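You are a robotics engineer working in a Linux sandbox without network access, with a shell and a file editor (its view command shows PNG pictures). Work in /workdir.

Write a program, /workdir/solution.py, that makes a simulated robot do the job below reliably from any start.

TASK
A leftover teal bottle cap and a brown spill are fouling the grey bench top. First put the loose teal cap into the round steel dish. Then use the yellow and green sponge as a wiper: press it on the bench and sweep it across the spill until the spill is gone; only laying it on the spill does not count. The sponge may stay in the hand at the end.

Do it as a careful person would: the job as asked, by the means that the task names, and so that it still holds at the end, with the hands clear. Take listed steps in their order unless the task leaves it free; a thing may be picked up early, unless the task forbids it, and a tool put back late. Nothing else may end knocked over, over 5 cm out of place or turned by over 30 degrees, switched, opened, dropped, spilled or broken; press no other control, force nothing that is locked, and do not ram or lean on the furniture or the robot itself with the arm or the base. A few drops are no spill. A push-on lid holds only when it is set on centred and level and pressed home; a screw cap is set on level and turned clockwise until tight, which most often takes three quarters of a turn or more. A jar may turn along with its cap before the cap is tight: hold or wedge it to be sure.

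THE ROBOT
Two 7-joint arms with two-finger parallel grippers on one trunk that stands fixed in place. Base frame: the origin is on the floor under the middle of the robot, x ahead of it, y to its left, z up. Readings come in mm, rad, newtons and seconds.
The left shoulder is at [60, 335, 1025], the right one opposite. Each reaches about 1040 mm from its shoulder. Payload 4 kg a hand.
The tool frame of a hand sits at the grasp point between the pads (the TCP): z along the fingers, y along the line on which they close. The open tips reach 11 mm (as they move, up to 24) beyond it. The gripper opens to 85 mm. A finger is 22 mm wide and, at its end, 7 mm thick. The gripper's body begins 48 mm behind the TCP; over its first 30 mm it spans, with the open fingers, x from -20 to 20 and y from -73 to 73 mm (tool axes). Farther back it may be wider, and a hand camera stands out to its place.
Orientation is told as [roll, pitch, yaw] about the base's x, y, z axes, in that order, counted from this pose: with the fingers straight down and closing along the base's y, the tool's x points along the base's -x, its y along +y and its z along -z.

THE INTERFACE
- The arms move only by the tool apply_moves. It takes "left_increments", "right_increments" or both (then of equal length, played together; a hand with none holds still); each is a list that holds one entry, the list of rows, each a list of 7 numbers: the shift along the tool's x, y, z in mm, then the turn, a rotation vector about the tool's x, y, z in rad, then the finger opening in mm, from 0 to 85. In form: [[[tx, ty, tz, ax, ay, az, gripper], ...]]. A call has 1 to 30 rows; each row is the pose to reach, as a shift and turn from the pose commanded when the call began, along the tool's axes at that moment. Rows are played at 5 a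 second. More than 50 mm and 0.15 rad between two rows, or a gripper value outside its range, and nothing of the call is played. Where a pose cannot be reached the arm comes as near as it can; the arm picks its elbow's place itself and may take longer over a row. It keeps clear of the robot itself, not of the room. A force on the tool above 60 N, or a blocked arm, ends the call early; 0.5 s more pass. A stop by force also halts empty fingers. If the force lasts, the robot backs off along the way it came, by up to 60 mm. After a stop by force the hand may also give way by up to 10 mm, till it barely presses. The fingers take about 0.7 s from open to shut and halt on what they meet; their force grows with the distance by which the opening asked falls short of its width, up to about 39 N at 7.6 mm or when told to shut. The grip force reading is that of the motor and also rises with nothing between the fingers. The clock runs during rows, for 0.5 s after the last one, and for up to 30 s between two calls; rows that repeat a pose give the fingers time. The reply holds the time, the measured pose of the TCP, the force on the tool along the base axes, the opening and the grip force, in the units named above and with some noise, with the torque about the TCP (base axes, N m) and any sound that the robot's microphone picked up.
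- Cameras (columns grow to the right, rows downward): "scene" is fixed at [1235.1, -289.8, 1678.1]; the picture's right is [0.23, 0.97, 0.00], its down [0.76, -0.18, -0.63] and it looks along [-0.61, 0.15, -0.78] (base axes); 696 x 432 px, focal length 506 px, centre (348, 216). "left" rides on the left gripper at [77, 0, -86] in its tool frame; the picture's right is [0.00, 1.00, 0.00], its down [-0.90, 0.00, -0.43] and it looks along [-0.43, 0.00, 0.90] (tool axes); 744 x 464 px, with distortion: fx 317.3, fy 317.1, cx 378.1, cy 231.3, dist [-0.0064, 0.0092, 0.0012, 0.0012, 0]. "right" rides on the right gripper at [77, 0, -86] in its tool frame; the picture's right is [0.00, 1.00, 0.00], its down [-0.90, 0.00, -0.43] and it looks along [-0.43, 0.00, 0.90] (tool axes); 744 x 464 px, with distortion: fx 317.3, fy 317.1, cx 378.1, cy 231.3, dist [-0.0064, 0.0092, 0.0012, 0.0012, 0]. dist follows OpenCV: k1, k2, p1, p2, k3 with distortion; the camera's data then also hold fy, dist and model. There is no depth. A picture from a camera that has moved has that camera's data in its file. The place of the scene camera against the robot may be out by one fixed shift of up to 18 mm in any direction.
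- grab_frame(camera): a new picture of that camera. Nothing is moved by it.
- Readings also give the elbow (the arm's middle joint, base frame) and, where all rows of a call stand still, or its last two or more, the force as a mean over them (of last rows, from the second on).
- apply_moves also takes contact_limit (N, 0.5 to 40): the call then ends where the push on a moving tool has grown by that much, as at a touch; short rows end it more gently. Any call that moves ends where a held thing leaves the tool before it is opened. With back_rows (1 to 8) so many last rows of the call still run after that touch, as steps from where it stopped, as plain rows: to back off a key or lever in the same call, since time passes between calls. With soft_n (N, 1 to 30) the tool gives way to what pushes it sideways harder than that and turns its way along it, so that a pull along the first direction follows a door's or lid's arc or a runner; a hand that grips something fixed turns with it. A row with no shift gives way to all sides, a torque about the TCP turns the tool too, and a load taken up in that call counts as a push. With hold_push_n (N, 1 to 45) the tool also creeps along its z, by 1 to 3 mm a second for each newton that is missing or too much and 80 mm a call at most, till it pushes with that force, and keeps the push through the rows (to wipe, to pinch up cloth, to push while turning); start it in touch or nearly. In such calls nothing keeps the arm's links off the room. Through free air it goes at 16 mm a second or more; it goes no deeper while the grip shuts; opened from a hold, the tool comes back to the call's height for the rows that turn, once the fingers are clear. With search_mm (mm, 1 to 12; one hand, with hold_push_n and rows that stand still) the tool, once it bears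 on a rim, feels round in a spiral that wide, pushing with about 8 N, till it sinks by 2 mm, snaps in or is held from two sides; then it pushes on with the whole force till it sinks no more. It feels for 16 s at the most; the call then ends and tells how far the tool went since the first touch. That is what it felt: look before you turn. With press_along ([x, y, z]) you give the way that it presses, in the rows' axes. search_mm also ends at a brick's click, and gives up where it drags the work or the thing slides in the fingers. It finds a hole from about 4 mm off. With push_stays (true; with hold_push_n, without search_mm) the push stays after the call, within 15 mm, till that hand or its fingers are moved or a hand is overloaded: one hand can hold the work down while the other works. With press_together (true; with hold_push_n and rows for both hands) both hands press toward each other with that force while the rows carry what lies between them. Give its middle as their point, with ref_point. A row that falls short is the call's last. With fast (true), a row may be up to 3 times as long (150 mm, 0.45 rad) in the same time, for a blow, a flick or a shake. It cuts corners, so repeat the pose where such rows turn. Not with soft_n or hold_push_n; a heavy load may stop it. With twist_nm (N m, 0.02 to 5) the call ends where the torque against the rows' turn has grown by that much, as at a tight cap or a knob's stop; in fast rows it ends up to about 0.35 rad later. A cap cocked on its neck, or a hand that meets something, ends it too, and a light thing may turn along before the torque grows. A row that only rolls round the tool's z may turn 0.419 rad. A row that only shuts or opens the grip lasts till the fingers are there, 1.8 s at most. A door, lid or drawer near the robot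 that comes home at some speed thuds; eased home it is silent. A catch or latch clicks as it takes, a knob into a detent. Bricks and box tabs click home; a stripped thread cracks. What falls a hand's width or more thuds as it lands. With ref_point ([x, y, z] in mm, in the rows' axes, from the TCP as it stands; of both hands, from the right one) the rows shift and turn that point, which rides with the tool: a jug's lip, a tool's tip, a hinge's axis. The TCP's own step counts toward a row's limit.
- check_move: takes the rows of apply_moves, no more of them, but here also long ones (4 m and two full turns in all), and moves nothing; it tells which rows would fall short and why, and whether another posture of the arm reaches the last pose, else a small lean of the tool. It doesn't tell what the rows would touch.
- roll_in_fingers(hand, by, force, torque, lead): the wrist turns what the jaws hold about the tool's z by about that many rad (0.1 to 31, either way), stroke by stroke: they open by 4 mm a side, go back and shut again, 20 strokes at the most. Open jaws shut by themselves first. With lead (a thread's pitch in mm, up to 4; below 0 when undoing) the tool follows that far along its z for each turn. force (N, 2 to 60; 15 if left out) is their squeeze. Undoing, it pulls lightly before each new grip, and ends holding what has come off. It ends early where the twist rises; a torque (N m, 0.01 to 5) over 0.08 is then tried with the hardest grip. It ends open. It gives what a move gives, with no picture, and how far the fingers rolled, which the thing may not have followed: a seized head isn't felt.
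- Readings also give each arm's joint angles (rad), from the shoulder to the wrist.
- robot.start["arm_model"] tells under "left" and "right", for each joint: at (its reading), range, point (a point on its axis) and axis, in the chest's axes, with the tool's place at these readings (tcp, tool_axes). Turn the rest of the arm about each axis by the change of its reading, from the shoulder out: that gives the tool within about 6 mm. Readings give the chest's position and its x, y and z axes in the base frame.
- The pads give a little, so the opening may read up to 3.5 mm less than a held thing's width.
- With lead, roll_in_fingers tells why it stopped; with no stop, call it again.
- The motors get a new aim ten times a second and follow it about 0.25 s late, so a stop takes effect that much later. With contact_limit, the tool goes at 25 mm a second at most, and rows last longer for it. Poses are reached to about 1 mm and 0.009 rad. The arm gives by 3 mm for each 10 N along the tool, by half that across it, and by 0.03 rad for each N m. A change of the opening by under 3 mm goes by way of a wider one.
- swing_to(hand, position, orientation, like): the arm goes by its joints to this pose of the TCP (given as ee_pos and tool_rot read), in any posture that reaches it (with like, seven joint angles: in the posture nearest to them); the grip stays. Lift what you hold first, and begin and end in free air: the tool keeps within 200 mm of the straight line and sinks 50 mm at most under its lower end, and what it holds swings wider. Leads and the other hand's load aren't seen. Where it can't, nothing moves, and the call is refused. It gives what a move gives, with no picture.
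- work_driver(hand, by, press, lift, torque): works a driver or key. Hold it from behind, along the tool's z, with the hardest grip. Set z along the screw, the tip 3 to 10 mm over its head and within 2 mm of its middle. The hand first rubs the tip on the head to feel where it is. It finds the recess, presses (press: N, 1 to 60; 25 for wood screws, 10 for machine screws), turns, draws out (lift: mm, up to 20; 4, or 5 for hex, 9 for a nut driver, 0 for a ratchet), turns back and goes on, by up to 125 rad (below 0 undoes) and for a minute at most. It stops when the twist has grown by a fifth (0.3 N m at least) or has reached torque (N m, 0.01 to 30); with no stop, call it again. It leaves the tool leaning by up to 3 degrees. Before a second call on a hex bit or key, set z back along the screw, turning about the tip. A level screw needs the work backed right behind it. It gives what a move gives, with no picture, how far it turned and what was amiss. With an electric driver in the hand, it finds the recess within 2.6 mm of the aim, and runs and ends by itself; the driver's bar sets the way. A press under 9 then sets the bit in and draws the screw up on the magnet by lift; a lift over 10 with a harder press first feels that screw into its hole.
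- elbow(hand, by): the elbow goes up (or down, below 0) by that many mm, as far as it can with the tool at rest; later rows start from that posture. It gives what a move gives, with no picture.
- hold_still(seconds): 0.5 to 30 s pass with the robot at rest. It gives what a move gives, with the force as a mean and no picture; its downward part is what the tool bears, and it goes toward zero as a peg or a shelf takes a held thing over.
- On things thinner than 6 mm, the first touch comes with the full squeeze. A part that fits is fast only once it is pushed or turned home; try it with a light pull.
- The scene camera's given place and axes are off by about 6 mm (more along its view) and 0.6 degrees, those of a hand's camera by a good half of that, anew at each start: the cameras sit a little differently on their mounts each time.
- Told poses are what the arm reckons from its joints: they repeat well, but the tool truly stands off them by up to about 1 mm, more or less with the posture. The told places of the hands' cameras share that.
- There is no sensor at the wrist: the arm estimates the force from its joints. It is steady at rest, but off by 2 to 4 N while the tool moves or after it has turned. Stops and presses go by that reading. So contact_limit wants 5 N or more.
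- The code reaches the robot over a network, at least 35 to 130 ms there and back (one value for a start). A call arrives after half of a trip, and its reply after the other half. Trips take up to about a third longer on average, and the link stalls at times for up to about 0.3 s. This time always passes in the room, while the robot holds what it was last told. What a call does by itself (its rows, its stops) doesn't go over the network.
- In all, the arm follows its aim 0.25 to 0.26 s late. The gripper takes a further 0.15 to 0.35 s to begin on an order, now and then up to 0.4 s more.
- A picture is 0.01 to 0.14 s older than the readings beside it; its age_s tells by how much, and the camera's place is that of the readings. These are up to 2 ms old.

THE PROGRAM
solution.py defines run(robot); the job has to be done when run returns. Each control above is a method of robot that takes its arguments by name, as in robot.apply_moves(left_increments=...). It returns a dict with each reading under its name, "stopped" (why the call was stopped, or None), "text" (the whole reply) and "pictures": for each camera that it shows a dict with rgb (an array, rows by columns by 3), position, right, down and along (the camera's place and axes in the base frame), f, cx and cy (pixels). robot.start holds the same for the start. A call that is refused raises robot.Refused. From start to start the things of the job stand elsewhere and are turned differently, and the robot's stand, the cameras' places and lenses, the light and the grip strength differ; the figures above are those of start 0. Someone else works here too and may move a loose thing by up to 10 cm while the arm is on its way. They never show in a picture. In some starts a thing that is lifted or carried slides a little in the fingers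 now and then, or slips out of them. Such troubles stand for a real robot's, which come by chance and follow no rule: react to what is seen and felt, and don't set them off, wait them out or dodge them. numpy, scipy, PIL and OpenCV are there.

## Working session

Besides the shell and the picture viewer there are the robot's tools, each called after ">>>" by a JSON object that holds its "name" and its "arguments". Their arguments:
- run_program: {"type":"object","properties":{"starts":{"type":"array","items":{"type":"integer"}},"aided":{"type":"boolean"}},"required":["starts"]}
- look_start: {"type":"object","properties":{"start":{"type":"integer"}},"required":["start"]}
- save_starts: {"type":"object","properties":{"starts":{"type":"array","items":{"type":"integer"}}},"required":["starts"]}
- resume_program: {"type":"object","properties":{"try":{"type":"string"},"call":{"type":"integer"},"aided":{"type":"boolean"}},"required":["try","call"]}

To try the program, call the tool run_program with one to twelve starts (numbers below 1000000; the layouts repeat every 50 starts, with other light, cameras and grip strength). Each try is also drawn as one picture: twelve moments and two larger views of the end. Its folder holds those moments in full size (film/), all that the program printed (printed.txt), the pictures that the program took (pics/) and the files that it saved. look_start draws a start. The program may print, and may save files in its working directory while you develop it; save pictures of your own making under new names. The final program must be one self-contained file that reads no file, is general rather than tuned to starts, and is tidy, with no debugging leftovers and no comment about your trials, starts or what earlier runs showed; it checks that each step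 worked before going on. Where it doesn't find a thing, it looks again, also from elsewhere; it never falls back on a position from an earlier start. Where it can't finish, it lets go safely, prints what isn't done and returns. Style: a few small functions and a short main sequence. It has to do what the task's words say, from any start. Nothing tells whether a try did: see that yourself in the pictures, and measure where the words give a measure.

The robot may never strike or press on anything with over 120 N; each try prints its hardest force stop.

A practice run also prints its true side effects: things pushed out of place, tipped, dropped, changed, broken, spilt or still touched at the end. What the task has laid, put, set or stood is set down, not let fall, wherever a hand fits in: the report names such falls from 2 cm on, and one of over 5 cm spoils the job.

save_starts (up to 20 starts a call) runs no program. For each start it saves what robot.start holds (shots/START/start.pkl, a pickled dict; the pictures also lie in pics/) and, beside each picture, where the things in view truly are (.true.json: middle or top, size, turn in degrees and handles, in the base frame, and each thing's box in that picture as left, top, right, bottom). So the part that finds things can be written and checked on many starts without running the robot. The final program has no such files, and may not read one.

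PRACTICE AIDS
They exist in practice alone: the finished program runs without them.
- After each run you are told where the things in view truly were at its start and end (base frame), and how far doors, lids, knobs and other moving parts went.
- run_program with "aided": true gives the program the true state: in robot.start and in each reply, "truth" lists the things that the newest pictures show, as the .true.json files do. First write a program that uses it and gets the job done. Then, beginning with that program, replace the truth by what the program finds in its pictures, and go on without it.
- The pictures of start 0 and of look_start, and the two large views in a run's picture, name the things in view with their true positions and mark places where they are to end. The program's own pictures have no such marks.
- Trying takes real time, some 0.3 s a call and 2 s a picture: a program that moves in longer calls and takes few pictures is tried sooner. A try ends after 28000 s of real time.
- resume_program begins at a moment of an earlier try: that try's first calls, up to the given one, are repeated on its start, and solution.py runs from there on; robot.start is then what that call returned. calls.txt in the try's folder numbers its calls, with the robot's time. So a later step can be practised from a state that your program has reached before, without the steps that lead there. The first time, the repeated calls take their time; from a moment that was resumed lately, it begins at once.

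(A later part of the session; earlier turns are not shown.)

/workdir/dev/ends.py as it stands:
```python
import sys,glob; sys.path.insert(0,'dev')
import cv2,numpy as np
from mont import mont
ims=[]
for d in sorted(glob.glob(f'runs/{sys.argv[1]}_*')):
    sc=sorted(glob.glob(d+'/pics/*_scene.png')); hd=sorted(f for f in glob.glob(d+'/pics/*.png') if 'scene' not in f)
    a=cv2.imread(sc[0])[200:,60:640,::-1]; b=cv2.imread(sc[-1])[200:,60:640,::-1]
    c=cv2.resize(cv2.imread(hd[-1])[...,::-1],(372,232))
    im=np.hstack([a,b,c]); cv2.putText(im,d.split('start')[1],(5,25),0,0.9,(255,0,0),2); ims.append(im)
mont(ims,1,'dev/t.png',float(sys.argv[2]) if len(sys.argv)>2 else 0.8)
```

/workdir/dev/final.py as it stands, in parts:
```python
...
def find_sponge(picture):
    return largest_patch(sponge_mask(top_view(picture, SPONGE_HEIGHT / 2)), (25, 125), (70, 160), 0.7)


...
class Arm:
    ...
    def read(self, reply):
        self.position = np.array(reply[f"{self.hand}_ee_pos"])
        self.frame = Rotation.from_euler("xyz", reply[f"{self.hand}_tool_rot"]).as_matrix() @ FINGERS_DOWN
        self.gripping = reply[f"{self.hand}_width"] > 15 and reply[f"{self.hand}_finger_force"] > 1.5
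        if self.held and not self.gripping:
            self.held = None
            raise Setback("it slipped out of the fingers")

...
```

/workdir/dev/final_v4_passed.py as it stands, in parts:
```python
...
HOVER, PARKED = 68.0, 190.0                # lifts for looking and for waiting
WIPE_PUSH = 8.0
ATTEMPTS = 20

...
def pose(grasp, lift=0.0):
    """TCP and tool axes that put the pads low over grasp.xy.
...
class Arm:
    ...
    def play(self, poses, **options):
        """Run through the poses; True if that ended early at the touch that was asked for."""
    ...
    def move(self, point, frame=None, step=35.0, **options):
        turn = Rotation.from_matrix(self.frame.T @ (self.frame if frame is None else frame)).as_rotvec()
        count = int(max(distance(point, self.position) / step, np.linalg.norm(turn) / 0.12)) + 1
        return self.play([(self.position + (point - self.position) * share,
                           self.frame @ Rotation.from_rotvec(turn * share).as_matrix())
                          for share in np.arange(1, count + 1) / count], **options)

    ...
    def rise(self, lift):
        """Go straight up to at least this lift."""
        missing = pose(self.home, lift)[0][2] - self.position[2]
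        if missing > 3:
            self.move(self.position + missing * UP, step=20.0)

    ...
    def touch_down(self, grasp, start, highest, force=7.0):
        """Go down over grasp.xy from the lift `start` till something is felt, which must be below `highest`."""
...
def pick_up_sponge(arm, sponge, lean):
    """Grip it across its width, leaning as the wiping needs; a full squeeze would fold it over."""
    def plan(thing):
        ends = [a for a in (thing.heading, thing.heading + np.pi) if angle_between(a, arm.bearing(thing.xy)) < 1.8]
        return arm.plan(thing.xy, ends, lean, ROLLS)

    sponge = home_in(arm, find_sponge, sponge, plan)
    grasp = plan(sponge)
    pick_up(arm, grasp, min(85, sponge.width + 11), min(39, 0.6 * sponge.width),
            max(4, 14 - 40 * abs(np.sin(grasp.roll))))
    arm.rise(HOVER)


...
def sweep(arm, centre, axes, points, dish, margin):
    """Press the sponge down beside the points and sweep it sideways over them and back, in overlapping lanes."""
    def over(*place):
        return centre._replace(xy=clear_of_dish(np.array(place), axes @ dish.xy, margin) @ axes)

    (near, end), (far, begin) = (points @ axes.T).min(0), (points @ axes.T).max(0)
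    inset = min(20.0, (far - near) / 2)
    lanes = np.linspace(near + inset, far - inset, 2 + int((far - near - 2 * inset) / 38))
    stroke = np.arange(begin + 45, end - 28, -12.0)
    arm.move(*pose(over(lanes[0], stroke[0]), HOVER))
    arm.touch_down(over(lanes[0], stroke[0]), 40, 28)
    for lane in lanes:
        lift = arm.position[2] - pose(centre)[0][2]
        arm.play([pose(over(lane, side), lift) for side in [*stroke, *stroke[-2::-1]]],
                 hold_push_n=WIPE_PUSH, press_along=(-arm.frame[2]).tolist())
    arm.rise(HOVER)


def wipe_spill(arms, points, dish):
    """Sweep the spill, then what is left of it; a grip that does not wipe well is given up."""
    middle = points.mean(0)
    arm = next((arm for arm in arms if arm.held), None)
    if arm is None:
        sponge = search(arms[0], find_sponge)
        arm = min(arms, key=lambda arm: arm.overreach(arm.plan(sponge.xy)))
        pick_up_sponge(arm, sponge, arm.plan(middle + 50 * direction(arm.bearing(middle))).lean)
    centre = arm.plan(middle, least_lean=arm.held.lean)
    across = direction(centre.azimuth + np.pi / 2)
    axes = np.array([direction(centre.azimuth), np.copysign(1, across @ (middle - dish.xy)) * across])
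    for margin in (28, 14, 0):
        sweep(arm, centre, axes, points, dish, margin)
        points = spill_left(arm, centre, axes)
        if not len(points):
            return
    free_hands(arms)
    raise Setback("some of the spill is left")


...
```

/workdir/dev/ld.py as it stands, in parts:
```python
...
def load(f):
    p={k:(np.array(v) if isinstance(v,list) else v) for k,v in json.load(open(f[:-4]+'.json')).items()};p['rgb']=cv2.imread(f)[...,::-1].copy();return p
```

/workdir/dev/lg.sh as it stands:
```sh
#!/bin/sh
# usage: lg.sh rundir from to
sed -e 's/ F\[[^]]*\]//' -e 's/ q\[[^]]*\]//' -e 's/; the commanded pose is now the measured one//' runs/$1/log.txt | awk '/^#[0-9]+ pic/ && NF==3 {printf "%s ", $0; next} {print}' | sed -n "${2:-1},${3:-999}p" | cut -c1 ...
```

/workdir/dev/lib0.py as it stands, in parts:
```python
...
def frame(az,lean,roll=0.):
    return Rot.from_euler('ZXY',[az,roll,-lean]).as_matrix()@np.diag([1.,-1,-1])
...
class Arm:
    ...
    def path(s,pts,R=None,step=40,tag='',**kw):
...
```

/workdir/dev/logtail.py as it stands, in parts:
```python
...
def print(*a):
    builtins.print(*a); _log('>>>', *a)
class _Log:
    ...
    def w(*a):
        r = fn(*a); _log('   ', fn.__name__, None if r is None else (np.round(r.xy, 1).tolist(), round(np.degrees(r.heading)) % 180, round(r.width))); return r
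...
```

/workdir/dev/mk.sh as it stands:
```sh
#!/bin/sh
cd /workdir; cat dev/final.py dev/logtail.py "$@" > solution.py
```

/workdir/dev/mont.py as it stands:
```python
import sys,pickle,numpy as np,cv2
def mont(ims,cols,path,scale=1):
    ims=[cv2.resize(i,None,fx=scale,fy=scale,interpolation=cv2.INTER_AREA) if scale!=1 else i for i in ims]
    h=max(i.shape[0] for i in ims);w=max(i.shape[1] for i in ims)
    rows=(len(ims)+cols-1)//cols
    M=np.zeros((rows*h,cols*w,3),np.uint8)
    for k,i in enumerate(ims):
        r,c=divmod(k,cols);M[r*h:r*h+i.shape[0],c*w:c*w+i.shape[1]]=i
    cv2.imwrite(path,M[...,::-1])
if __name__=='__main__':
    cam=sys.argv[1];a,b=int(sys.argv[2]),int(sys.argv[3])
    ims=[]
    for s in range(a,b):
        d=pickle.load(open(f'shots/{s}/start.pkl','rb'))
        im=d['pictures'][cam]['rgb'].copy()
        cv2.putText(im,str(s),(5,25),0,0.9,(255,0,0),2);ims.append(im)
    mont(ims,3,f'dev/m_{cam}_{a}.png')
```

>>> {"name": "resume_program", "arguments": {"try": "016_start47", "call": 65, "aided": true}}

```text
start 47: the program ran to its end; ended at 116 s after 2 calls; force stops 1, the hardest at 60 N; side effects: none; picture: runs/018_start47/film.png
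truly, at the start (base frame, mm): lid middle [810.0, 100.0, 872.0], turned -90.0 degrees; steel parts dish middle [784.0, -441.0, 881.0], turned 78.0 degrees; sponge middle [844.0, 235.0, 876.0]
truly, at the end (base frame, mm): lid middle [782.0, -442.0, 886.0], turned -31.0 degrees; steel parts dish middle [784.0, -441.0, 881.0], turned 78.0 degrees; sponge middle [778.0, 8.0, 876.0]; route card middle [950.0, 35.0, 860.0], turned -87.0 degrees; middle bench drawer middle [712.0, -110.0, 693.0], slid to 0.0 (shut 0.0, open 220.0); antistatic brush middle [950.0, 180.0, 889.0], turned -10.0 degrees; bench scale tare button middle [904.0, -205.0, 879.0], slid to -0.0 (shut 0.0, open 2.0); bench scale middle [990.0, -150.0, 869.0], turned -90.0 degrees; left bench drawer middle [712.0, 270.0, 693.0], slid to 0.0 (shut 0.0, open 220.0); tester power switch middle [945.0, -325.0, 927.0], turned to 0.0 degrees (shut 0.0, open 90.0); module housing middle [1165.0, 0.0, 879.0], turned -2.0 degrees; housing lid middle [1165.0, 0.0, 896.0], turned -2.0 degrees; rubber stamp middle [1150.0, 140.0, 899.0], turned -90.0 degrees; bench cleaner bottle middle [1101.0, 272.0, 984.0], turned -63.0 degrees; module housing middle [1175.0, -170.0, 879.0], turned 0.0 degrees; housing lid middle [1175.0, -170.0, 896.0], turned 0.0 degrees
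truly, parts that move: bench scale tare button slides from 0 (shut) to 2 (open) mm: -0 at the start, -0 to -0 on the way, -0 at the end; middle bench drawer slides from 0 (shut) to 220 (open) mm: 0 at the start, 0 to 0 on the way, 0 at the end; left bench drawer slides from 0 (shut) to 220 (open) mm: 0 at the start, 0 to 0 on the way, 0 at the end; tester power switch turns from 0 (shut) to 90 (open) degrees: 0 at the start, 0 to 0 on the way, 0 at the end; green test button slides from 0 (shut) to 4 (open) mm: -0 at the start, -0 to -0 on the way, -0 at the end; sprung test probes slides from 0 (shut) to 5 (open) mm: -0 at the start, -0 to -0 on the way, -0 at the end; tester lid turns from 0 (shut) to 100 (open) degrees: 0 at the start, 0 to 0 on the way, 0 at the end
t 116.3 [769.0, 11.1, 886.8] az -25.9 tilt 30.0 yz 0.0 F [2.1, -0.3, 1.6] T [0.0, 0.14, -0.14] w 40.3 9.0 q [0.445, 0.918, 0.072, 1.063, -0.127, 0.641, 0.119] [364.0, 191.0, 1280.2] stopped in row 21 (left hand): the force on the tool passed its limit at 60 N (the readings are from after the stop); the commanded pose is now the measured one
[{'name': 'sponge', 'centre': [778.0, 8.0, 876.0], 'corners': [[831.0, 16.0, 863.0], [753.0, 54.0, 863.0], [726.0, -1.0, 864.0], [804.0, -39.0, 889.0]], 'top_z': 893.0}]
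```

>>> {"name": "resume_program", "arguments": {"try": "016_start47", "call": 64, "aided": true}}

```text
start 47: the program ran to its end; ended at 112 s after 2 calls; force stops 0; side effects: none; picture: runs/019_start47/film.png
truly, at the start (base frame, mm): lid middle [810.0, 100.0, 872.0], turned -90.0 degrees; steel parts dish middle [784.0, -441.0, 881.0], turned 78.0 degrees; sponge middle [844.0, 235.0, 876.0]
truly, at the end (base frame, mm): lid middle [782.0, -442.0, 886.0], turned -31.0 degrees; steel parts dish middle [784.0, -441.0, 881.0], turned 78.0 degrees; sponge middle [770.0, 72.0, 876.0]; route card middle [950.0, 35.0, 860.0], turned -87.0 degrees; antistatic brush middle [950.0, 180.0, 889.0], turned -10.0 degrees; middle bench drawer middle [712.0, -110.0, 693.0], slid to 0.0 (shut 0.0, open 220.0); left bench drawer middle [712.0, 270.0, 693.0], slid to 0.0 (shut 0.0, open 220.0); bench scale tare button middle [904.0, -205.0, 879.0], slid to -0.0 (shut 0.0, open 2.0); bench scale middle [990.0, -150.0, 869.0], turned -90.0 degrees; rubber stamp middle [1150.0, 140.0, 899.0], turned -90.0 degrees; bench cleaner bottle middle [1101.0, 272.0, 984.0], turned -63.0 degrees; module housing middle [1165.0, 0.0, 879.0], turned -2.0 degrees; housing lid middle [1165.0, 0.0, 896.0], turned -2.0 degrees; tester power switch middle [945.0, -325.0, 927.0], turned to 0.0 degrees (shut 0.0, open 90.0)
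truly, parts that move: bench scale tare button slides from 0 (shut) to 2 (open) mm: -0 at the start, -0 to -0 on the way, -0 at the end; middle bench drawer slides from 0 (shut) to 220 (open) mm: 0 at the start, 0 to 0 on the way, 0 at the end; left bench drawer slides from 0 (shut) to 220 (open) mm: 0 at the start, 0 to 0 on the way, 0 at the end; tester power switch turns from 0 (shut) to 90 (open) degrees: 0 at the start, 0 to 0 on the way, 0 at the end; green test button slides from 0 (shut) to 4 (open) mm: -0 at the start, -0 to -0 on the way, -0 at the end; sprung test probes slides from 0 (shut) to 5 (open) mm: -0 at the start, -0 to -0 on the way, -0 at the end; tester lid turns from 0 (shut) to 100 (open) degrees: 0 at the start, 0 to 0 on the way, 0 at the end
t 111.5 [761.7, 76.0, 885.5] az -26.2 tilt 30.2 yz 0.006 F [-1.5, -6.0, 9.7] T [0.09, 0.2, -0.08] w 38.3 9.5 q [0.316, 0.85, 0.007, 1.218, -0.161, 0.559, 0.262] [362.0, 237.0, 1303.2] None
[{'name': 'sponge', 'centre': [770.0, 72.0, 876.0], 'corners': [[822.0, 82.0, 888.0], [746.0, 117.0, 877.0], [719.0, 63.0, 865.0], [796.0, 24.0, 866.0]], 'top_z': 894.0}]
```

>>> {"name": "resume_program", "arguments": {"try": "016_start47", "call": 63, "aided": true}}

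```text
start 47: the program ran to its end; ended at 106 s after 2 calls; force stops 0; side effects: sponge was laid on the spill, not wiped over it; picture: runs/020_start47/film.png
truly, at the start (base frame, mm): lid middle [810.0, 100.0, 872.0], turned -90.0 degrees; steel parts dish middle [784.0, -441.0, 881.0], turned 78.0 degrees; sponge middle [844.0, 235.0, 876.0]
truly, at the end (base frame, mm): lid middle [782.0, -442.0, 886.0], turned -31.0 degrees; steel parts dish middle [784.0, -441.0, 881.0], turned 78.0 degrees; sponge middle [773.0, 79.0, 878.0]; route card middle [950.0, 35.0, 860.0], turned -87.0 degrees; antistatic brush middle [950.0, 180.0, 889.0], turned -10.0 degrees; left bench drawer middle [712.0, 270.0, 693.0], slid to 0.0 (shut 0.0, open 220.0); middle bench drawer middle [712.0, -110.0, 693.0], slid to 0.0 (shut 0.0, open 220.0); bench scale tare button middle [904.0, -205.0, 879.0], slid to -0.0 (shut 0.0, open 2.0); bench scale middle [990.0, -150.0, 869.0], turned -90.0 degrees; rubber stamp middle [1150.0, 140.0, 899.0], turned -90.0 degrees; bench cleaner bottle middle [1101.0, 272.0, 984.0], turned -63.0 degrees; module housing middle [1165.0, 0.0, 879.0], turned -2.0 degrees; housing lid middle [1165.0, 0.0, 896.0], turned -2.0 degrees; tester power switch middle [945.0, -325.0, 927.0], turned to 0.0 degrees (shut 0.0, open 90.0)
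truly, parts that move: bench scale tare button slides from 0 (shut) to 2 (open) mm: -0 at the start, -0 to -0 on the way, -0 at the end; middle bench drawer slides from 0 (shut) to 220 (open) mm: 0 at the start, 0 to 0 on the way, 0 at the end; left bench drawer slides from 0 (shut) to 220 (open) mm: 0 at the start, 0 to 0 on the way, 0 at the end; tester power switch turns from 0 (shut) to 90 (open) degrees: 0 at the start, 0 to 0 on the way, 0 at the end; green test button slides from 0 (shut) to 4 (open) mm: -0 at the start, -0 to -0 on the way, -0 at the end; sprung test probes slides from 0 (shut) to 5 (open) mm: -0 at the start, -0 to -0 on the way, -0 at the end; tester lid turns from 0 (shut) to 100 (open) degrees: 0 at the start, 0 to 0 on the way, 0 at the end
t 105.4 [765.2, 82.1, 895.4] az -26.2 tilt 30.3 yz -0.007 F [0.6, 0.0, 4.0] T [-0.05, 0.09, -0.07] w 32.8 10.8 q [0.328, 0.838, 0.038, 1.208, -0.171, 0.578, 0.262] [358.0, 234.0, 1306.2] stopped in row 11 (left hand): the force on the tool changed by as much as was asked; the commanded pose now lies on the row's line, as far along as the tool got
[{'name': 'sponge', 'centre': [773.0, 79.0, 878.0], 'corners': [[825.0, 89.0, 887.0], [747.0, 125.0, 878.0], [721.0, 67.0, 872.0], [799.0, 31.0, 869.0]], 'top_z': 898.0}]
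```

```bash
cd /workdir && cat > dev/wipez.py <<'EOF'
import sys,glob,re
for pre in sys.argv[1:]:
  for d in sorted(glob.glob(f'runs/{pre}_*')):
    try: L=[l for l in open(d+'/log.txt') if re.match(r'#\d+ t',l)]
    except OSError: continue
    P=[]
    for l in L:
        m=re.match(r'#(\d+) t\S+ (\w) \[(\S+), (\S+), (\S+)\] az(\S+) tilt(\S+) F\[(\S+), (\S+), (\S+)\] w(\S+) f(\S+)',l)
        P.append(dict(z=float(m[5]),az=m[6],tilt=m[7],Fz=float(m[10]),w=float(m[11]),f=float(m[12]),hold='hold' in l,touch='TOUCH' in l,stop='STOP' in l))
    H=[i for i,p in enumerate(P) if p['hold']]
    if not H: continue
    T=[i for i,p in enumerate(P[:H[0]]) if p['touch']]
    g=T[-2]
    print(d[5:].ljust(13),f"pick: touch {P[g]['z']} tilt {P[g]['tilt']} az {P[g]['az']:>4} open {P[g]['w']} closed z {P[g+2]['z']} w {P[g+2]['w']} f {P[g+2]['f']} | down {P[T[-1]]['z']} tilt {P[T[-1]]['tilt']} |",' '.join(f"{P[i]['z']}/{P[i]['Fz']}N/w{P[i]['w']}{'STOP' if P[i]['stop'] else ''}" for i in H))
EOF
python dev/wipez.py 009 013 017
python - <<'EOF'
import sys; sys.path.insert(0,'/workdir/dev')
import cv2, glob, numpy as np
from mont import mont
fs=['/workdir/runs/016_start47/pics/065_left.png','/workdir/runs/016_start47/pics/067_left.png']
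for r in ('020','019','018'):
    fs.append(sorted(glob.glob(f'/workdir/runs/{r}_start47/pics/*_left.png'))[-1])
fs.append(sorted(glob.glob('/workdir/runs/018_start47/pics/*_scene.png'))[-1])
mont([cv2.resize(cv2.imread(f)[...,::-1],(744,464)) for f in fs],2,'/workdir/dev/t.png',0.85)
EOF
```

```text
009_start53   pick: touch 876.5 tilt 30 az   49 open 80.5 closed z 892.9 w 41.3 f 7.8 | down 894.1 tilt 30 | 888.0/8.2N/w41.3 887.5/8.0N/w41.3
009_start56   pick: touch 876.6 tilt 31 az  -51 open 81.5 closed z 893.4 w 40.3 f 7.1 | down 893.5 tilt 32 | 887.0/9.1N/w41.2 884.8/9.0N/w41.2
009_start62   pick: touch 876.3 tilt 30 az  -63 open 81.5 closed z 892.3 w 41.2 f 7.6 | down 892.2 tilt 30 | 887.2/7.2N/w40.9 886.1/8.0N/w41.2
009_start63   pick: touch 876.9 tilt 30 az   38 open 78.4 closed z 893.2 w 41.2 f 7.7 | down 894.4 tilt 30 | 887.1/7.2N/w42.0 884.5/9.3N/w42.0
009_start64   pick: touch 876.4 tilt 30 az   68 open 80.3 closed z 892.8 w 41.1 f 7.7 | down 893.1 tilt 30 | 887.5/7.8N/w42.1 886.7/6.2N/w41.6
009_start67   pick: touch 876.2 tilt 30 az  -27 open 81.5 closed z 893.2 w 41.3 f 7.1 | down 893.8 tilt 30 | 887.5/7.3N/w40.8 886.3/8.4N/w40.8
009_start69   pick: touch 877.8 tilt 30 az   -8 open 75.7 closed z 892.7 w 40.5 f 7.7 | down 893.6 tilt 30 | 888.7/7.4N/w40.7 888.2/7.3N/w40.7
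009_start72   pick: touch 875.1 tilt 30 az   -7 open 82.7 closed z 891.3 w 42.1 f 7.9 | down 891.9 tilt 30 | 886.4/8.0N/w42.5 885.0/7.6N/w42.5
009_start76   pick: touch 875.3 tilt 30 az  -33 open 83.2 closed z 892.0 w 41.2 f 8.5 | down 892.8 tilt 30 | 886.8/7.9N/w41.5 884.7/7.7N/w41.5
009_start79   pick: touch 876.7 tilt 30 az  -27 open 79.6 closed z 894.0 w 41.2 f 7.4 | down 893.6 tilt 30 | 887.7/8.4N/w41.2 887.4/7.0N/w40.8
009_start81   pick: touch 876.5 tilt 31 az  -12 open 81.1 closed z 893.3 w 42.1 f 8.0 | down 893.1 tilt 31 | 888.6/6.9N/w42.1 887.9/7.0N/w42.1
009_start82   pick: touch 877.4 tilt 31 az  -45 open 77.1 closed z 893.7 w 40.3 f 7.7 | down 897.1 tilt 31 | 890.2/7.1N/w40.9 889.2/8.0N/w40.9
013_start119  pick: touch 876.5 tilt 30 az   -8 open 80.4 closed z 892.7 w 41.1 f 7.9 | down 893.5 tilt 30 | 887.7/8.4N/w41.7 886.6/7.3N/w41.1
013_start120  pick: touch 876.4 tilt 30 az   53 open 80.4 closed z 893.4 w 41.7 f 7.6 | down 893.2 tilt 30 | 887.5/8.0N/w41.7 885.9/7.8N/w41.7
013_start135  pick: touch 889.9 tilt 35 az   98 open 85.2 closed z 894.9 w 40.8 f 6.2 | down 899.0 tilt 30 | 893.7/7.0N/w41.2 893.1/8.5N/w41.2
013_start150  pick: touch 876.5 tilt 30 az   -0 open 81.2 closed z 892.5 w 41.2 f 7.8 | down 893.1 tilt 31 | 886.9/9.0N/w41.7 885.8/7.5N/w41.2
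013_start51   pick: touch 876.5 tilt 30 az  -86 open 85.1 closed z 892.7 w 41.6 f 8.0 | down 894.5 tilt 30 | 887.4/6.9N/w42.0 886.4/9.6N/w42.0
013_start60   pick: touch 876.8 tilt 30 az  -13 open 79.7 closed z 894.2 w 41.6 f 7.0 | down 895.0 tilt 30 | 890.1/7.6N/w41.3 889.2/9.0N/w41.3
013_start70   pick: touch 875.3 tilt 30 az   53 open 85.1 closed z 892.5 w 41.1 f 7.6 | down 893.7 tilt 30 | 888.1/9.7N/w41.1 887.7/7.4N/w41.1
013_start75   pick: touch 875.8 tilt 30 az   35 open 82.5 closed z 892.8 w 39.9 f 8.7 | down 894.7 tilt 30 | 888.2/8.2N/w38.9 886.5/7.7N/w38.9
013_start85   pick: touch 890.0 tilt 35 az   98 open 85.2 closed z 895.4 w 40.8 f 5.5 | down 899.5 tilt 30 | 894.4/8.2N/w41.2 894.5/8.5N/w41.2
013_start87   pick: touch 875.9 tilt 30 az    6 open 81.7 closed z 893.0 w 40.5 f 7.6 | down 892.7 tilt 31 | 888.4/7.3N/w41.2 888.2/6.5N/w41.2
017_start47   pick: touch 885.3 tilt 39 az  -89 open 85.3 closed z 893.0 w 39.7 f 5.8 | down 894.0 tilt 37 | 885.0/7.5N/w40.9 884.8/8.7N/w40.3
```

View /workdir/dev/t.png

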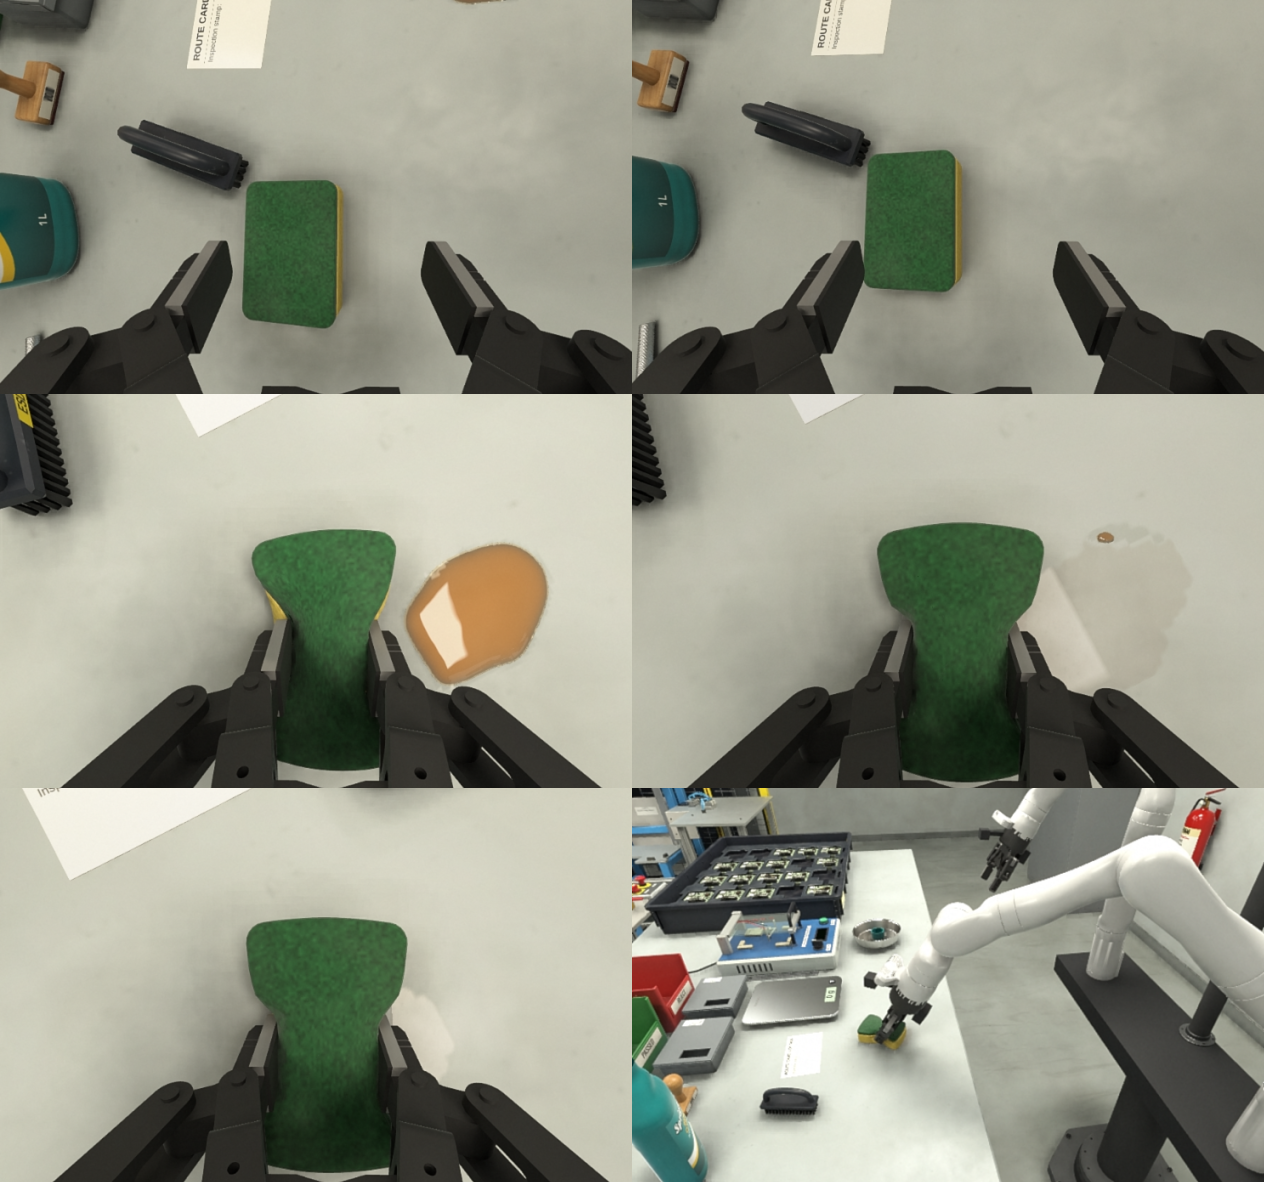

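```bash
cd /workdir && cat > dev/probe.py <<'EOF'


def run(robot):
    arm = Arm(robot, 'left')
    arm.opening = OPENING
    def step(dz):
        r = robot.apply_moves(left_increments=[[[*(arm.frame.T @ np.array([0, 0, dz])), 0, 0, 0, arm.opening]] * 3])
        arm.read(r)
        print(dz, r['left_ee_pos'][2], r['left_ft_force'], r['left_width'], r['left_finger_force'], r['stopped'])
        return r['left_ft_force'][2]
    step(0)
    for _ in range(3): step(2)
    for _ in range(14):
        if step(-1.0) > 28: break
    step(15)
EOF
python - <<'EOF'
import sys, json, numpy as np, cv2
sys.path.insert(0,'/workdir/dev')
import final as F
f='/workdir/runs/016_start47/pics/067_left'
j=json.load(open(f+'.json')); print(j.keys())
from ld import *
EOF
cat dev/ld.py
```

```text
dict_keys(['position', 'right', 'down', 'along', 'f', 'cx', 'cy', 'fy', 'dist', 'model', 'age_s'])
import json, cv2, numpy as np
def load(f):
    p={k:(np.array(v) if isinstance(v,list) else v) for k,v in json.load(open(f[:-4]+'.json')).items()};p['rgb']=cv2.imread(f)[...,::-1].copy();return p
```

```bash
cd /workdir && python - <<'EOF'
import sys
sys.path.insert(0,'dev')
import final as F, numpy as np
from ld import load
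for f in ('065','067'):
    s=F.find_sponge(load(f'runs/016_start47/pics/{f}_left.png')); print(s.xy, np.degrees(s.heading), s.width, min(39,0.6*s.width))
EOF
sed -i 's/OPENING/39.0/' dev/probe.py; cat dev/final.py dev/probe.py > solution.py
```

```text
[845.46336808 235.52261048] 99.8193006515503 76.11832427978516 39
[846.56725485 233.09444605] 99.46232223510742 77.92511749267578 39
```

>>> {"name": "resume_program", "arguments": {"try": "016_start47", "call": 64, "aided": true}}

```text
start 47: the program ran to its end; ended at 135 s after 19 calls; force stops 0; side effects: none; picture: runs/021_start47/film.png
truly, at the start (base frame, mm): lid middle [810.0, 100.0, 872.0], turned -90.0 degrees; steel parts dish middle [784.0, -441.0, 881.0], turned 78.0 degrees; sponge middle [844.0, 235.0, 876.0]
truly, at the end (base frame, mm): lid middle [782.0, -442.0, 886.0], turned -31.0 degrees; steel parts dish middle [784.0, -441.0, 881.0], turned 78.0 degrees; sponge middle [773.0, 78.0, 876.0]; route card middle [950.0, 35.0, 860.0], turned -87.0 degrees; antistatic brush middle [950.0, 180.0, 889.0], turned -10.0 degrees; left bench drawer middle [712.0, 270.0, 693.0], slid to 0.0 (shut 0.0, open 220.0); middle bench drawer middle [712.0, -110.0, 693.0], slid to 0.0 (shut 0.0, open 220.0); bench scale tare button middle [904.0, -205.0, 879.0], slid to -0.0 (shut 0.0, open 2.0); bench scale middle [990.0, -150.0, 869.0], turned -90.0 degrees; rubber stamp middle [1150.0, 140.0, 899.0], turned -90.0 degrees; bench cleaner bottle middle [1101.0, 272.0, 984.0], turned -63.0 degrees; module housing middle [1165.0, 0.0, 879.0], turned -2.0 degrees; housing lid middle [1165.0, 0.0, 896.0], turned -2.0 degrees; tester power switch middle [945.0, -325.0, 927.0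], turned to 0.0 degrees (shut 0.0, open 90.0)
truly, parts that move: middle bench drawer slides from 0 (shut) to 220 (open) mm: 0 at the start, 0 to 0 on the way, 0 at the end; left bench drawer slides from 0 (shut) to 220 (open) mm: 0 at the start, 0 to 0 on the way, 0 at the end; bench scale tare button slides from 0 (shut) to 2 (open) mm: -0 at the start, -0 to -0 on the way, -0 at the end; tester power switch turns from 0 (shut) to 90 (open) degrees: 0 at the start, 0 to 0 on the way, 0 at the end
0 885.5 [-1.6, -6.0, 9.7] 38.3 9.6 None
2 884.6 [0.2, -0.8, 7.5] 45.5 12.5 None
2 885.3 [1.8, -0.9, 4.7] 40.9 8.5 None
2 885.3 [2.5, -1.0, 3.5] 40.9 8.4 None
-1.0 885.3 [2.5, -1.0, 3.5] 40.9 9.0 None
-1.0 885.3 [1.8, -0.1, 5.1] 40.9 8.6 None
-1.0 885.2 [1.0, 0.3, 6.3] 40.9 8.6 None
-1.0 885.2 [1.0, 0.3, 6.3] 40.9 8.6 None
-1.0 885.2 [-0.1, 0.9, 8.5] 40.9 8.4 None
-1.0 885.2 [-0.8, 0.9, 9.5] 40.9 8.8 None
-1.0 885.2 [-1.3, 1.2, 10.7] 40.9 8.4 None
-1.0 885.2 [-1.5, 1.2, 11.6] 40.9 8.7 None
-1.0 885.2 [-2.0, 1.6, 12.7] 40.9 8.6 None
-1.0 885.2 [-2.7, 2.0, 13.7] 40.9 9.2 None
-1.0 885.2 [-3.4, 2.2, 14.8] 40.9 8.9 None
-1.0 885.2 [-4.2, 2.4, 16.0] 40.9 8.9 None
-1.0 885.2 [-4.6, 2.6, 17.0] 40.9 8.6 None
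-1.0 885.1 [-5.2, 3.0, 18.0] 40.9 8.8 None
15 885.4 [2.9, -0.3, 1.8] 40.9 8.9 None
```

```bash
cd /workdir && python - <<'EOF'
p='dev/final.py'
s=open(p).read()
old=s[s.index("    arm.move(*pose(over(lanes[0], stroke[0]), HOVER))\n"):s.index("def wipe_spill")]
new='''    for lane in lanes:
        arm.move(*pose(over(lane, stroke[0]), HOVER))
        arm.touch_down(over(lane, stroke[0]), 40, 28)
        lift = max(arm.position[2] - pose(centre)[0][2] - WIPE_DEPTH, TIPS_CLEAR)
        arm.play([pose(over(lane, side), lift) for side in [stroke[0], *stroke, *stroke[-2::-1]]])
        arm.rise(HOVER)


'''
s=s.replace(old,new)
s=s.replace("WIPE_PUSH = 8.0\n","""WIPE_DEPTH = 10.0                          # aim below the first touch; sponge and arm give, which makes the push
TIPS_CLEAR = -2.0                          # the least lift at which the fingertips beside the sponge miss the bench
""")
s=s.replace("max(4, 14 - 40 * abs(np.sin(grasp.roll))))","max(4, 17 - 40 * abs(np.sin(grasp.roll))))")
open(p,'w').write(s)
EOF
cat > dev/wipez.py <<'EOF'
import sys,glob,re
for pre in sys.argv[1:]:
  for d in sorted(glob.glob(f'runs/{pre}_*')):
    try: L=[l for l in open(d+'/log.txt') if re.match(r'#\d+ t',l)]
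    except OSError: continue
    P=[]
    for l in L:
        m=re.match(r'#(\d+) t\S+ (\w) \[(\S+), (\S+), (\S+)\] az(\S+) tilt(\S+) F\[(\S+), (\S+), (\S+)\] w(\S+) f(\S+)',l)
        P.append(dict(h=m[2],z=float(m[5]),az=m[6],tilt=m[7],Fz=float(m[10]),w=float(m[11]),f=float(m[12]),touch='TOUCH' in l,stop='STOP' in l))
    T=[i for i,p in enumerate(P) if p['touch']]
    G=[i for i in T if P[i]['w']>70]
    if not G: continue
    g=G[0]
    print(d[5:].ljust(13),f"pick {P[g]['z']} tilt {P[g]['tilt']} az {P[g]['az']:>3} shut z {P[g+2]['z']} w {P[g+2]['w']} f {P[g+2]['f']} |",' | '.join(f"down {P[i]['z']} end {P[i+1]['z']} {P[i+1]['Fz']}-({P[i+2]['Fz']})N w{P[i+1]['w']}{' STOP' if P[i+1]['stop'] else ''}" for i in T if i>g))
EOF
sh dev/mk.sh; diff dev/final_v4_passed.py dev/final.py
```

```text
29c29,30
< WIPE_PUSH = 8.0
---
> WIPE_DEPTH = 10.0                          # aim below the first touch; sponge and arm give, which makes the push
> TIPS_CLEAR = -2.0                          # the least lift at which the fingertips beside the sponge miss the bench
417c418
<             max(4, 14 - 40 * abs(np.sin(grasp.roll))))
---
>             max(4, 17 - 40 * abs(np.sin(grasp.roll))))
446,447d446
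<     arm.move(*pose(over(lanes[0], stroke[0]), HOVER))
<     arm.touch_down(over(lanes[0], stroke[0]), 40, 28)
449,452c448,452
<         lift = arm.position[2] - pose(centre)[0][2]
<         arm.play([pose(over(lane, side), lift) for side in [*stroke, *stroke[-2::-1]]],
<                  hold_push_n=WIPE_PUSH, press_along=(-arm.frame[2]).tolist())
<     arm.rise(HOVER)
---
>         arm.move(*pose(over(lane, stroke[0]), HOVER))
>         arm.touch_down(over(lane, stroke[0]), 40, 28)
>         lift = max(arm.position[2] - pose(centre)[0][2] - WIPE_DEPTH, TIPS_CLEAR)
>         arm.play([pose(over(lane, side), lift) for side in [stroke[0], *stroke, *stroke[-2::-1]]])
>         arm.rise(HOVER)
```

>>> {"name": "run_program", "arguments": {"starts": [47,85,56,63,76,51], "aided": true}}

```text
start 47: the program ran to its end; ended at 129 s after 79 calls; force stops 0; side effects: none; picture: runs/022_start47/film.png
truly, at the start (base frame, mm): lid middle [810.0, 100.0, 872.0], turned -90.0 degrees; steel parts dish middle [784.0, -441.0, 881.0], turned 78.0 degrees; sponge middle [844.0, 235.0, 876.0]
truly, at the end (base frame, mm): lid middle [702.0, -418.0, 886.0], turned -111.0 degrees; steel parts dish middle [701.0, -417.0, 881.0], turned 81.0 degrees; sponge middle [698.0, 130.0, 930.0]; antistatic brush middle [950.0, 180.0, 889.0], turned -10.0 degrees; route card middle [950.0, 35.0, 860.0], turned -87.0 degrees; left bench drawer middle [712.0, 270.0, 693.0], slid to 0.0 (shut 0.0, open 220.0); middle bench drawer middle [712.0, -110.0, 693.0], slid to 0.0 (shut 0.0, open 220.0); bench scale tare button middle [904.0, -205.0, 879.0], slid to -0.0 (shut 0.0, open 2.0); bench scale middle [990.0, -150.0, 869.0], turned -90.0 degrees; bench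 cleaner bottle middle [1101.0, 272.0, 984.0], turned -63.0 degrees
truly, parts that move: bench scale tare button slides from 0 (shut) to 2 (open) mm: -0 at the start, -0 to -0 on the way, -0 at the end; middle bench drawer slides from 0 (shut) to 220 (open) mm: 0 at the start, 0 to 0 on the way, 0 at the end; left bench drawer slides from 0 (shut) to 220 (open) mm: 0 at the start, 0 to 0 on the way, 0 at the end; green test button slides from 0 (shut) to 4 (open) mm: -0 at the start, -0 to -0 on the way, -0 at the end; tester power switch turns from 0 (shut) to 90 (open) degrees: 0 at the start, 0 to 0 on the way, 0 at the end; sprung test probes slides from 0 (shut) to 5 (open) mm: -0 at the start, -0 to -0 on the way, -0 at the end; tester lid turns from 0 (shut) to 100 (open) degrees: 0 at the start, 0 to 0 on the way, 0 at the end
Setback in put_cap_in_dish: it slipped out of the fingers
Done: the cap lies in the dish and the spill is gone.

start 85: the program ran to its end; ended at 108 s after 58 calls; force stops 0; side effects: none; picture: runs/022_start85/film.png
truly, at the start (base frame, mm): lid middle [810.0, 150.0, 872.0], turned -90.0 degrees; steel parts dish middle [727.0, -364.0, 881.0], turned 32.0 degrees; sponge middle [836.0, 323.0, 876.0]
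truly, at the end (base frame, mm): lid middle [728.0, -366.0, 886.0], turned -129.0 degrees; steel parts dish middle [727.0, -364.0, 881.0], turned 32.0 degrees; sponge middle [690.0, 179.0, 930.0]; antistatic brush middle [950.0, 230.0, 889.0], turned -10.0 degrees; left bench drawer middle [712.0, 320.0, 693.0], slid to 0.0 (shut 0.0, open 220.0); route card middle [950.0, 85.0, 860.0], turned -87.0 degrees; middle bench drawer middle [712.0, -60.0, 693.0], slid to 0.0 (shut 0.0, open 220.0); bench scale tare button middle [904.0, -155.0, 879.0], slid to -0.0 (shut 0.0, open 2.0); bench scale middle [990.0, -100.0, 869.0], turned -90.0 degrees; cross screwdriver middle [920.0, 520.0, 875.0], turned -80.0 degrees
truly, parts that move: left bench drawer slides from 0 (shut) to 220 (open) mm: 0 at the start, 0 to 0 on the way, 0 at the end; middle bench drawer slides from 0 (shut) to 220 (open) mm: 0 at the start, 0 to 0 on the way, 0 at the end; bench scale tare button slides from 0 (shut) to 2 (open) mm: -0 at the start, -0 to -0 on the way, -0 at the end; tester power switch turns from 0 (shut) to 90 (open) degrees: 0 at the start, 0 to 0 on the way, 0 at the end; green test button slides from 0 (shut) to 4 (open) mm: -0 at the start, -0 to -0 on the way, -0 at the end; sprung test probes slides from 0 (shut) to 5 (open) mm: -0 at the start, -0 to -0 on the way, -0 at the end; tester lid turns from 0 (shut) to 100 (open) degrees: 0 at the start, 0 to 0 on the way, 0 at the end
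Done: the cap lies in the dish and the spill is gone.

start 56: the program ran to its end; ended at 127 s after 75 calls; force stops 0; side effects: none; picture: runs/022_start56/film.png
truly, at the start (base frame, mm): lid middle [860.0, 100.0, 872.0], turned -90.0 degrees; steel parts dish middle [811.0, -325.0, 881.0], turned -27.0 degrees; sponge middle [823.0, 314.0, 876.0]
truly, at the end (base frame, mm): lid middle [812.0, -327.0, 886.0], turned -113.0 degrees; steel parts dish middle [811.0, -325.0, 881.0], turned -27.0 degrees; sponge middle [744.0, 131.0, 930.0]; antistatic brush middle [1000.0, 180.0, 889.0], turned -10.0 degrees; left bench drawer middle [762.0, 270.0, 693.0], slid to 0.0 (shut 0.0, open 220.0); route card middle [1000.0, 35.0, 860.0], turned -87.0 degrees; middle bench drawer middle [762.0, -110.0, 693.0], slid to 0.0 (shut 0.0, open 220.0); bench scale tare button middle [954.0, -205.0, 879.0], slid to -0.0 (shut 0.0, open 2.0); cross screwdriver middle [970.0, 470.0, 875.0], turned -80.0 degrees; bench scale middle [1040.0, -150.0, 869.0], turned -90.0 degrees; bolt middle [1060.0, 425.0, 869.0], turned -90.0 degrees
truly, parts that move: left bench drawer slides from 0 (shut) to 220 (open) mm: 0 at the start, 0 to 0 on the way, 0 at the end; middle bench drawer slides from 0 (shut) to 220 (open) mm: 0 at the start, 0 to 0 on the way, 0 at the end; bench scale tare button slides from 0 (shut) to 2 (open) mm: -0 at the start, -0 to -0 on the way, -0 at the end; tester power switch turns from 0 (shut) to 90 (open) degrees: 0 at the start, 0 to 0 on the way, 0 at the end; tester lid turns from 0 (shut) to 100 (open) degrees: 0 at the start, 0 to 0 on the way, 0 at the end
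Setback in put_cap_in_dish: it slipped out of the fingers
Setback in put_cap_in_dish: stopped in row 1 (right hand): the held thing left the tool; the commanded pose is now the measured one
Done: the cap lies in the dish and the spill is gone.

start 63: the program ran to its end; ended at 125 s after 75 calls; force stops 0; side effects: none; picture: runs/022_start63/film.png
truly, at the start (base frame, mm): lid middle [810.0, 150.0, 872.0], turned -90.0 degrees; steel parts dish middle [723.0, -199.0, 881.0], turned -14.0 degrees; sponge middle [659.0, 322.0, 876.0]
truly, at the end (base frame, mm): lid middle [723.0, -201.0, 886.0], turned -112.0 degrees; steel parts dish middle [723.0, -199.0, 881.0], turned -14.0 degrees; sponge middle [662.0, 321.0, 876.0]
truly, parts that move: bench scale tare button slides from 0 (shut) to 2 (open) mm: -0 at the start, -0 to -0 on the way, -0 at the end; middle bench drawer slides from 0 (shut) to 220 (open) mm: 0 at the start, 0 to 0 on the way, 0 at the end; left bench drawer slides from 0 (shut) to 220 (open) mm: 0 at the start, 0 to 0 on the way, 0 at the end; tester power switch turns from 0 (shut) to 90 (open) degrees: 0 at the start, 0 to 0 on the way, 0 at the end; green test button slides from 0 (shut) to 4 (open) mm: -0 at the start, -0 to -0 on the way, -0 at the end; sprung test probes slides from 0 (shut) to 5 (open) mm: -0 at the start, -0 to -0 on the way, -0 at the end; tester lid turns from 0 (shut) to 100 (open) degrees: 0 at the start, 0 to 0 on the way, 0 at the end
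Done: the cap lies in the dish and the spill is gone.

start 76: the program ran to its end; ended at 124 s after 76 calls; force stops 0; side effects: none; picture: runs/022_start76/film.png
truly, at the start (base frame, mm): lid middle [760.0, 150.0, 872.0], turned -90.0 degrees; steel parts dish middle [707.0, -314.0, 881.0], turned 120.0 degrees; sponge middle [722.0, 318.0, 876.0]
truly, at the end (base frame, mm): lid middle [658.0, -378.0, 886.0], turned -135.0 degrees; steel parts dish middle [656.0, -378.0, 881.0], turned 121.0 degrees; sponge middle [643.0, 181.0, 933.0]; antistatic brush middle [900.0, 230.0, 889.0], turned -10.0 degrees; left bench drawer middle [662.0, 320.0, 693.0], slid to 0.0 (shut 0.0, open 220.0); route card middle [900.0, 85.0, 860.0], turned -87.0 degrees; middle bench drawer middle [662.0, -60.0, 693.0], slid to 0.0 (shut 0.0, open 220.0); bench scale tare button middle [854.0, -155.0, 879.0], slid to -0.0 (shut 0.0, open 2.0); bench scale middle [940.0, -100.0, 869.0], turned -90.0 degrees
truly, parts that move: left bench drawer slides from 0 (shut) to 220 (open) mm: 0 at the start, 0 to 0 on the way, 0 at the end; bench scale tare button slides from 0 (shut) to 2 (open) mm: -0 at the start, -0 to -0 on the way, -0 at the end; middle bench drawer slides from 0 (shut) to 220 (open) mm: 0 at the start, 0 to 0 on the way, 0 at the end; tester power switch turns from 0 (shut) to 90 (open) degrees: 0 at the start, 0 to 0 on the way, 0 at the end; green test button slides from 0 (shut) to 4 (open) mm: -0 at the start, -0 to -0 on the way, -0 at the end; sprung test probes slides from 0 (shut) to 5 (open) mm: -0 at the start, -0 to -0 on the way, -0 at the end; tester lid turns from 0 (shut) to 100 (open) degrees: 0 at the start, 0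 to 0 on the way, 0 at the end
Setback in put_cap_in_dish: it slipped out of the fingers
Done: the cap lies in the dish and the spill is gone.

start 51: the program ran to its end; ended at 106 s after 60 calls; force stops 0; side effects: none; picture: runs/022_start51/film.png
truly, at the start (base frame, mm): lid middle [810.0, 50.0, 872.0], turned -90.0 degrees; steel parts dish middle [823.0, -417.0, 881.0], turned -44.0 degrees; sponge middle [780.0, 236.0, 876.0]
truly, at the end (base frame, mm): lid middle [826.0, -414.0, 886.0], turned -123.0 degrees; steel parts dish middle [823.0, -417.0, 881.0], turned -44.0 degrees; sponge middle [703.0, 85.0, 931.0]; antistatic brush middle [950.0, 130.0, 889.0], turned -10.0 degrees; left bench drawer middle [712.0, 220.0, 693.0], slid to 0.0 (shut 0.0, open 220.0); route card middle [950.0, -15.0, 860.0], turned -87.0 degrees; middle bench drawer middle [712.0, -160.0, 693.0], slid to 0.0 (shut 0.0, open 220.0); bench scale tare button middle [904.0, -255.0, 879.0], slid to -0.0 (shut 0.0, open 2.0); cross screwdriver middle [920.0, 420.0, 875.0], turned -80.0 degrees; bench scale middle [990.0, -200.0, 869.0], turned -90.0 degrees; bolt middle [1010.0, 375.0, 869.0], turned -90.0 degrees
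truly, parts that move: left bench drawer slides from 0 (shut) to 220 (open) mm: 0 at the start, 0 to 0 on the way, 0 at the end; middle bench drawer slides from 0 (shut) to 220 (open) mm: 0 at the start, 0 to 0 on the way, 0 at the end; bench scale tare button slides from 0 (shut) to 2 (open) mm: -0 at the start, -0 to -0 on the way, -0 at the end; tester power switch turns from 0 (shut) to 90 (open) degrees: 0 at the start, 0 to 0 on the way, 0 at the end; green test button slides from 0 (shut) to 4 (open) mm: -0 at the start, -0 to -0 on the way, -0 at the end; sprung test probes slides from 0 (shut) to 5 (open) mm: -0 at the start, -0 to -0 on the way, -0 at the end; tester lid turns from 0 (shut) to 100 (open) degrees: 0 at the start, 0 to 0 on the way, 0 at the end
Done: the cap lies in the dish and the spill is gone.
```

```bash
cd /workdir && python dev/wipez.py 022; sh dev/lg.sh 022_start63 48 80; python dev/ends.py 022
```

```text
022_start47   pick 886.4 tilt 33 az -89 shut z 896.7 w 40.0 f 6.8 | down 899.0 end 891.5 6.3-(0.8)N w40.3 | down 897.6 end 890.1 6.6-(0.2)N w40.3
022_start51   pick 876.4 tilt 30 az -86 shut z 895.9 w 41.6 f 7.5 | down 897.7 end 891.8 4.2-(-1.2)N w41.6 | down 896.5 end 890.9 6.5-(-1.9)N w42.0
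022_start56   pick 876.5 tilt 31 az -52 shut z 897.3 w 40.9 f 7.0 | down 898.5 end 892.9 5.9-(-1.8)N w40.9 | down 897.3 end 892.5 3.9-(-3.5)N w41.2
022_start63   pick 876.7 tilt 30 az  38 shut z 896.2 w 41.7 f 7.3 | down 897.5 end 891.7 6.0-(-3.2)N w42.0 | down 897.2 end 891.6 6.1-(-2.1)N w42.0 | down 898.4 end 897.5 0.4-(-1.0)N w78.4
022_start76   pick 876.0 tilt 30 az -33 shut z 895.3 w 41.2 f 7.4 | down 897.3 end 891.6 6.5-(-0.1)N w41.5 | down 894.7 end 891.0 4.8-(-1.2)N w41.5
022_start85   pick 888.7 tilt 35 az  97 shut z 894.0 w 41.2 f 5.9 | down 897.6 end 892.3 7.7-(-1.0)N w41.6 | down 896.9 end 892.1 8.0-(-0.5)N w41.6
#49 t84.3 l [757.0, 128.6, 891.7] az-23 tilt30 w42.0 f8.0  TRUE spong [766.0, 123.0, 876.0] 
#50 t85.6 l [757.4, 133.8, 950.1] az-23 tilt29 w40.9 f5.4  TRUE spong [767.0, 131.0, 925.0] 
#51 t87.2 l [787.0, 121.1, 956.4] az-22 tilt30 w40.9 f4.9  TRUE spong [797.0, 118.0, 931.0] 
#52 t88.1 l [787.6, 121.2, 927.9] az-23 tilt30 w40.9 f4.9  TRUE spong [798.0, 118.0, 903.0] 
#53 t90.7 l [788.4, 121.3, 897.2] az-23 tilt31 w41.7 f6.6 ['cont'] TOUCH TRUE spong [798.0, 118.0, 876.0] 
#54 t96.5 l [785.9, 116.2, 891.6] az-23 tilt30 w42.0 f7.8  TRUE spong [795.0, 111.0, 876.0] 
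#55 t97.8 l [786.3, 121.0, 948.7] az-22 tilt29 w40.9 f5.3  TRUE spong [796.0, 118.0, 923.0] 
#56 t99.2 l [749.4, 184.3, 956.1] az-22 tilt30 w40.9 f5.2  TRUE spong [759.0, 181.0, 931.0] 
#57 pic left #58 t101.3 l [678.2, 180.8, 955.0] az-22 tilt30 w40.9 f5.6  TRUE spong [688.0, 178.0, 930.0] 
#59 pic left #60 pic scene TRUE spong [688.0, 178.0, 929.0] 
    find_dish None
#61 t104.4 l [653.1, 319.3, 956.4] az-2 tilt30 w40.9 f5.6  TRUE spong [664.0, 320.0, 931.0] 
#62 t107.9 l [653.0, 320.2, 898.4] az-1 tilt30 w41.2 f6.2 ['cont'] TOUCH TRUE spong [664.0, 321.0, 877.0] 
#63 t109.7 l [652.5, 320.4, 897.5] az-1 tilt30 w78.4 f0.1  TRUE spong [662.0, 321.0, 876.0] 
#64 t110.8 l [652.4, 320.3, 955.9] az-1 tilt30 w78.4 f0.1 
#65 t112.2 l [652.4, 320.3, 955.9] az-1 tilt30 w85.1 f0.1 
#66 t114.2 l [462.0, 334.5, 1077.2] az-0 tilt30 w85.1 f0.0 
#67 pic scene     find_dish ([729.0, -224.0], 0, 0)
#68 pic scene     find_cap None
#69 t117.9 r [681.3, -232.4, 955.8] az9 tilt30 w85.1 f0.0 
#70 pic right     find_dish ([727.5, -200.0], 0, 0)
#71 t119.5 r [680.8, -208.9, 955.7] az11 tilt30 w85.1 f0.1 
#72 pic right     find_dish ([727.5, -200.0], 0, 0)
#73 pic right #74 t122.5 r [680.7, -208.5, 955.7] az11 tilt30 w85.1 f0.1 
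#75 t124.9 r [463.1, -336.2, 1078.2] az0 tilt30 w85.1 f0.0 
>>> Done: the cap lies in the dish and the spill is gone.
```

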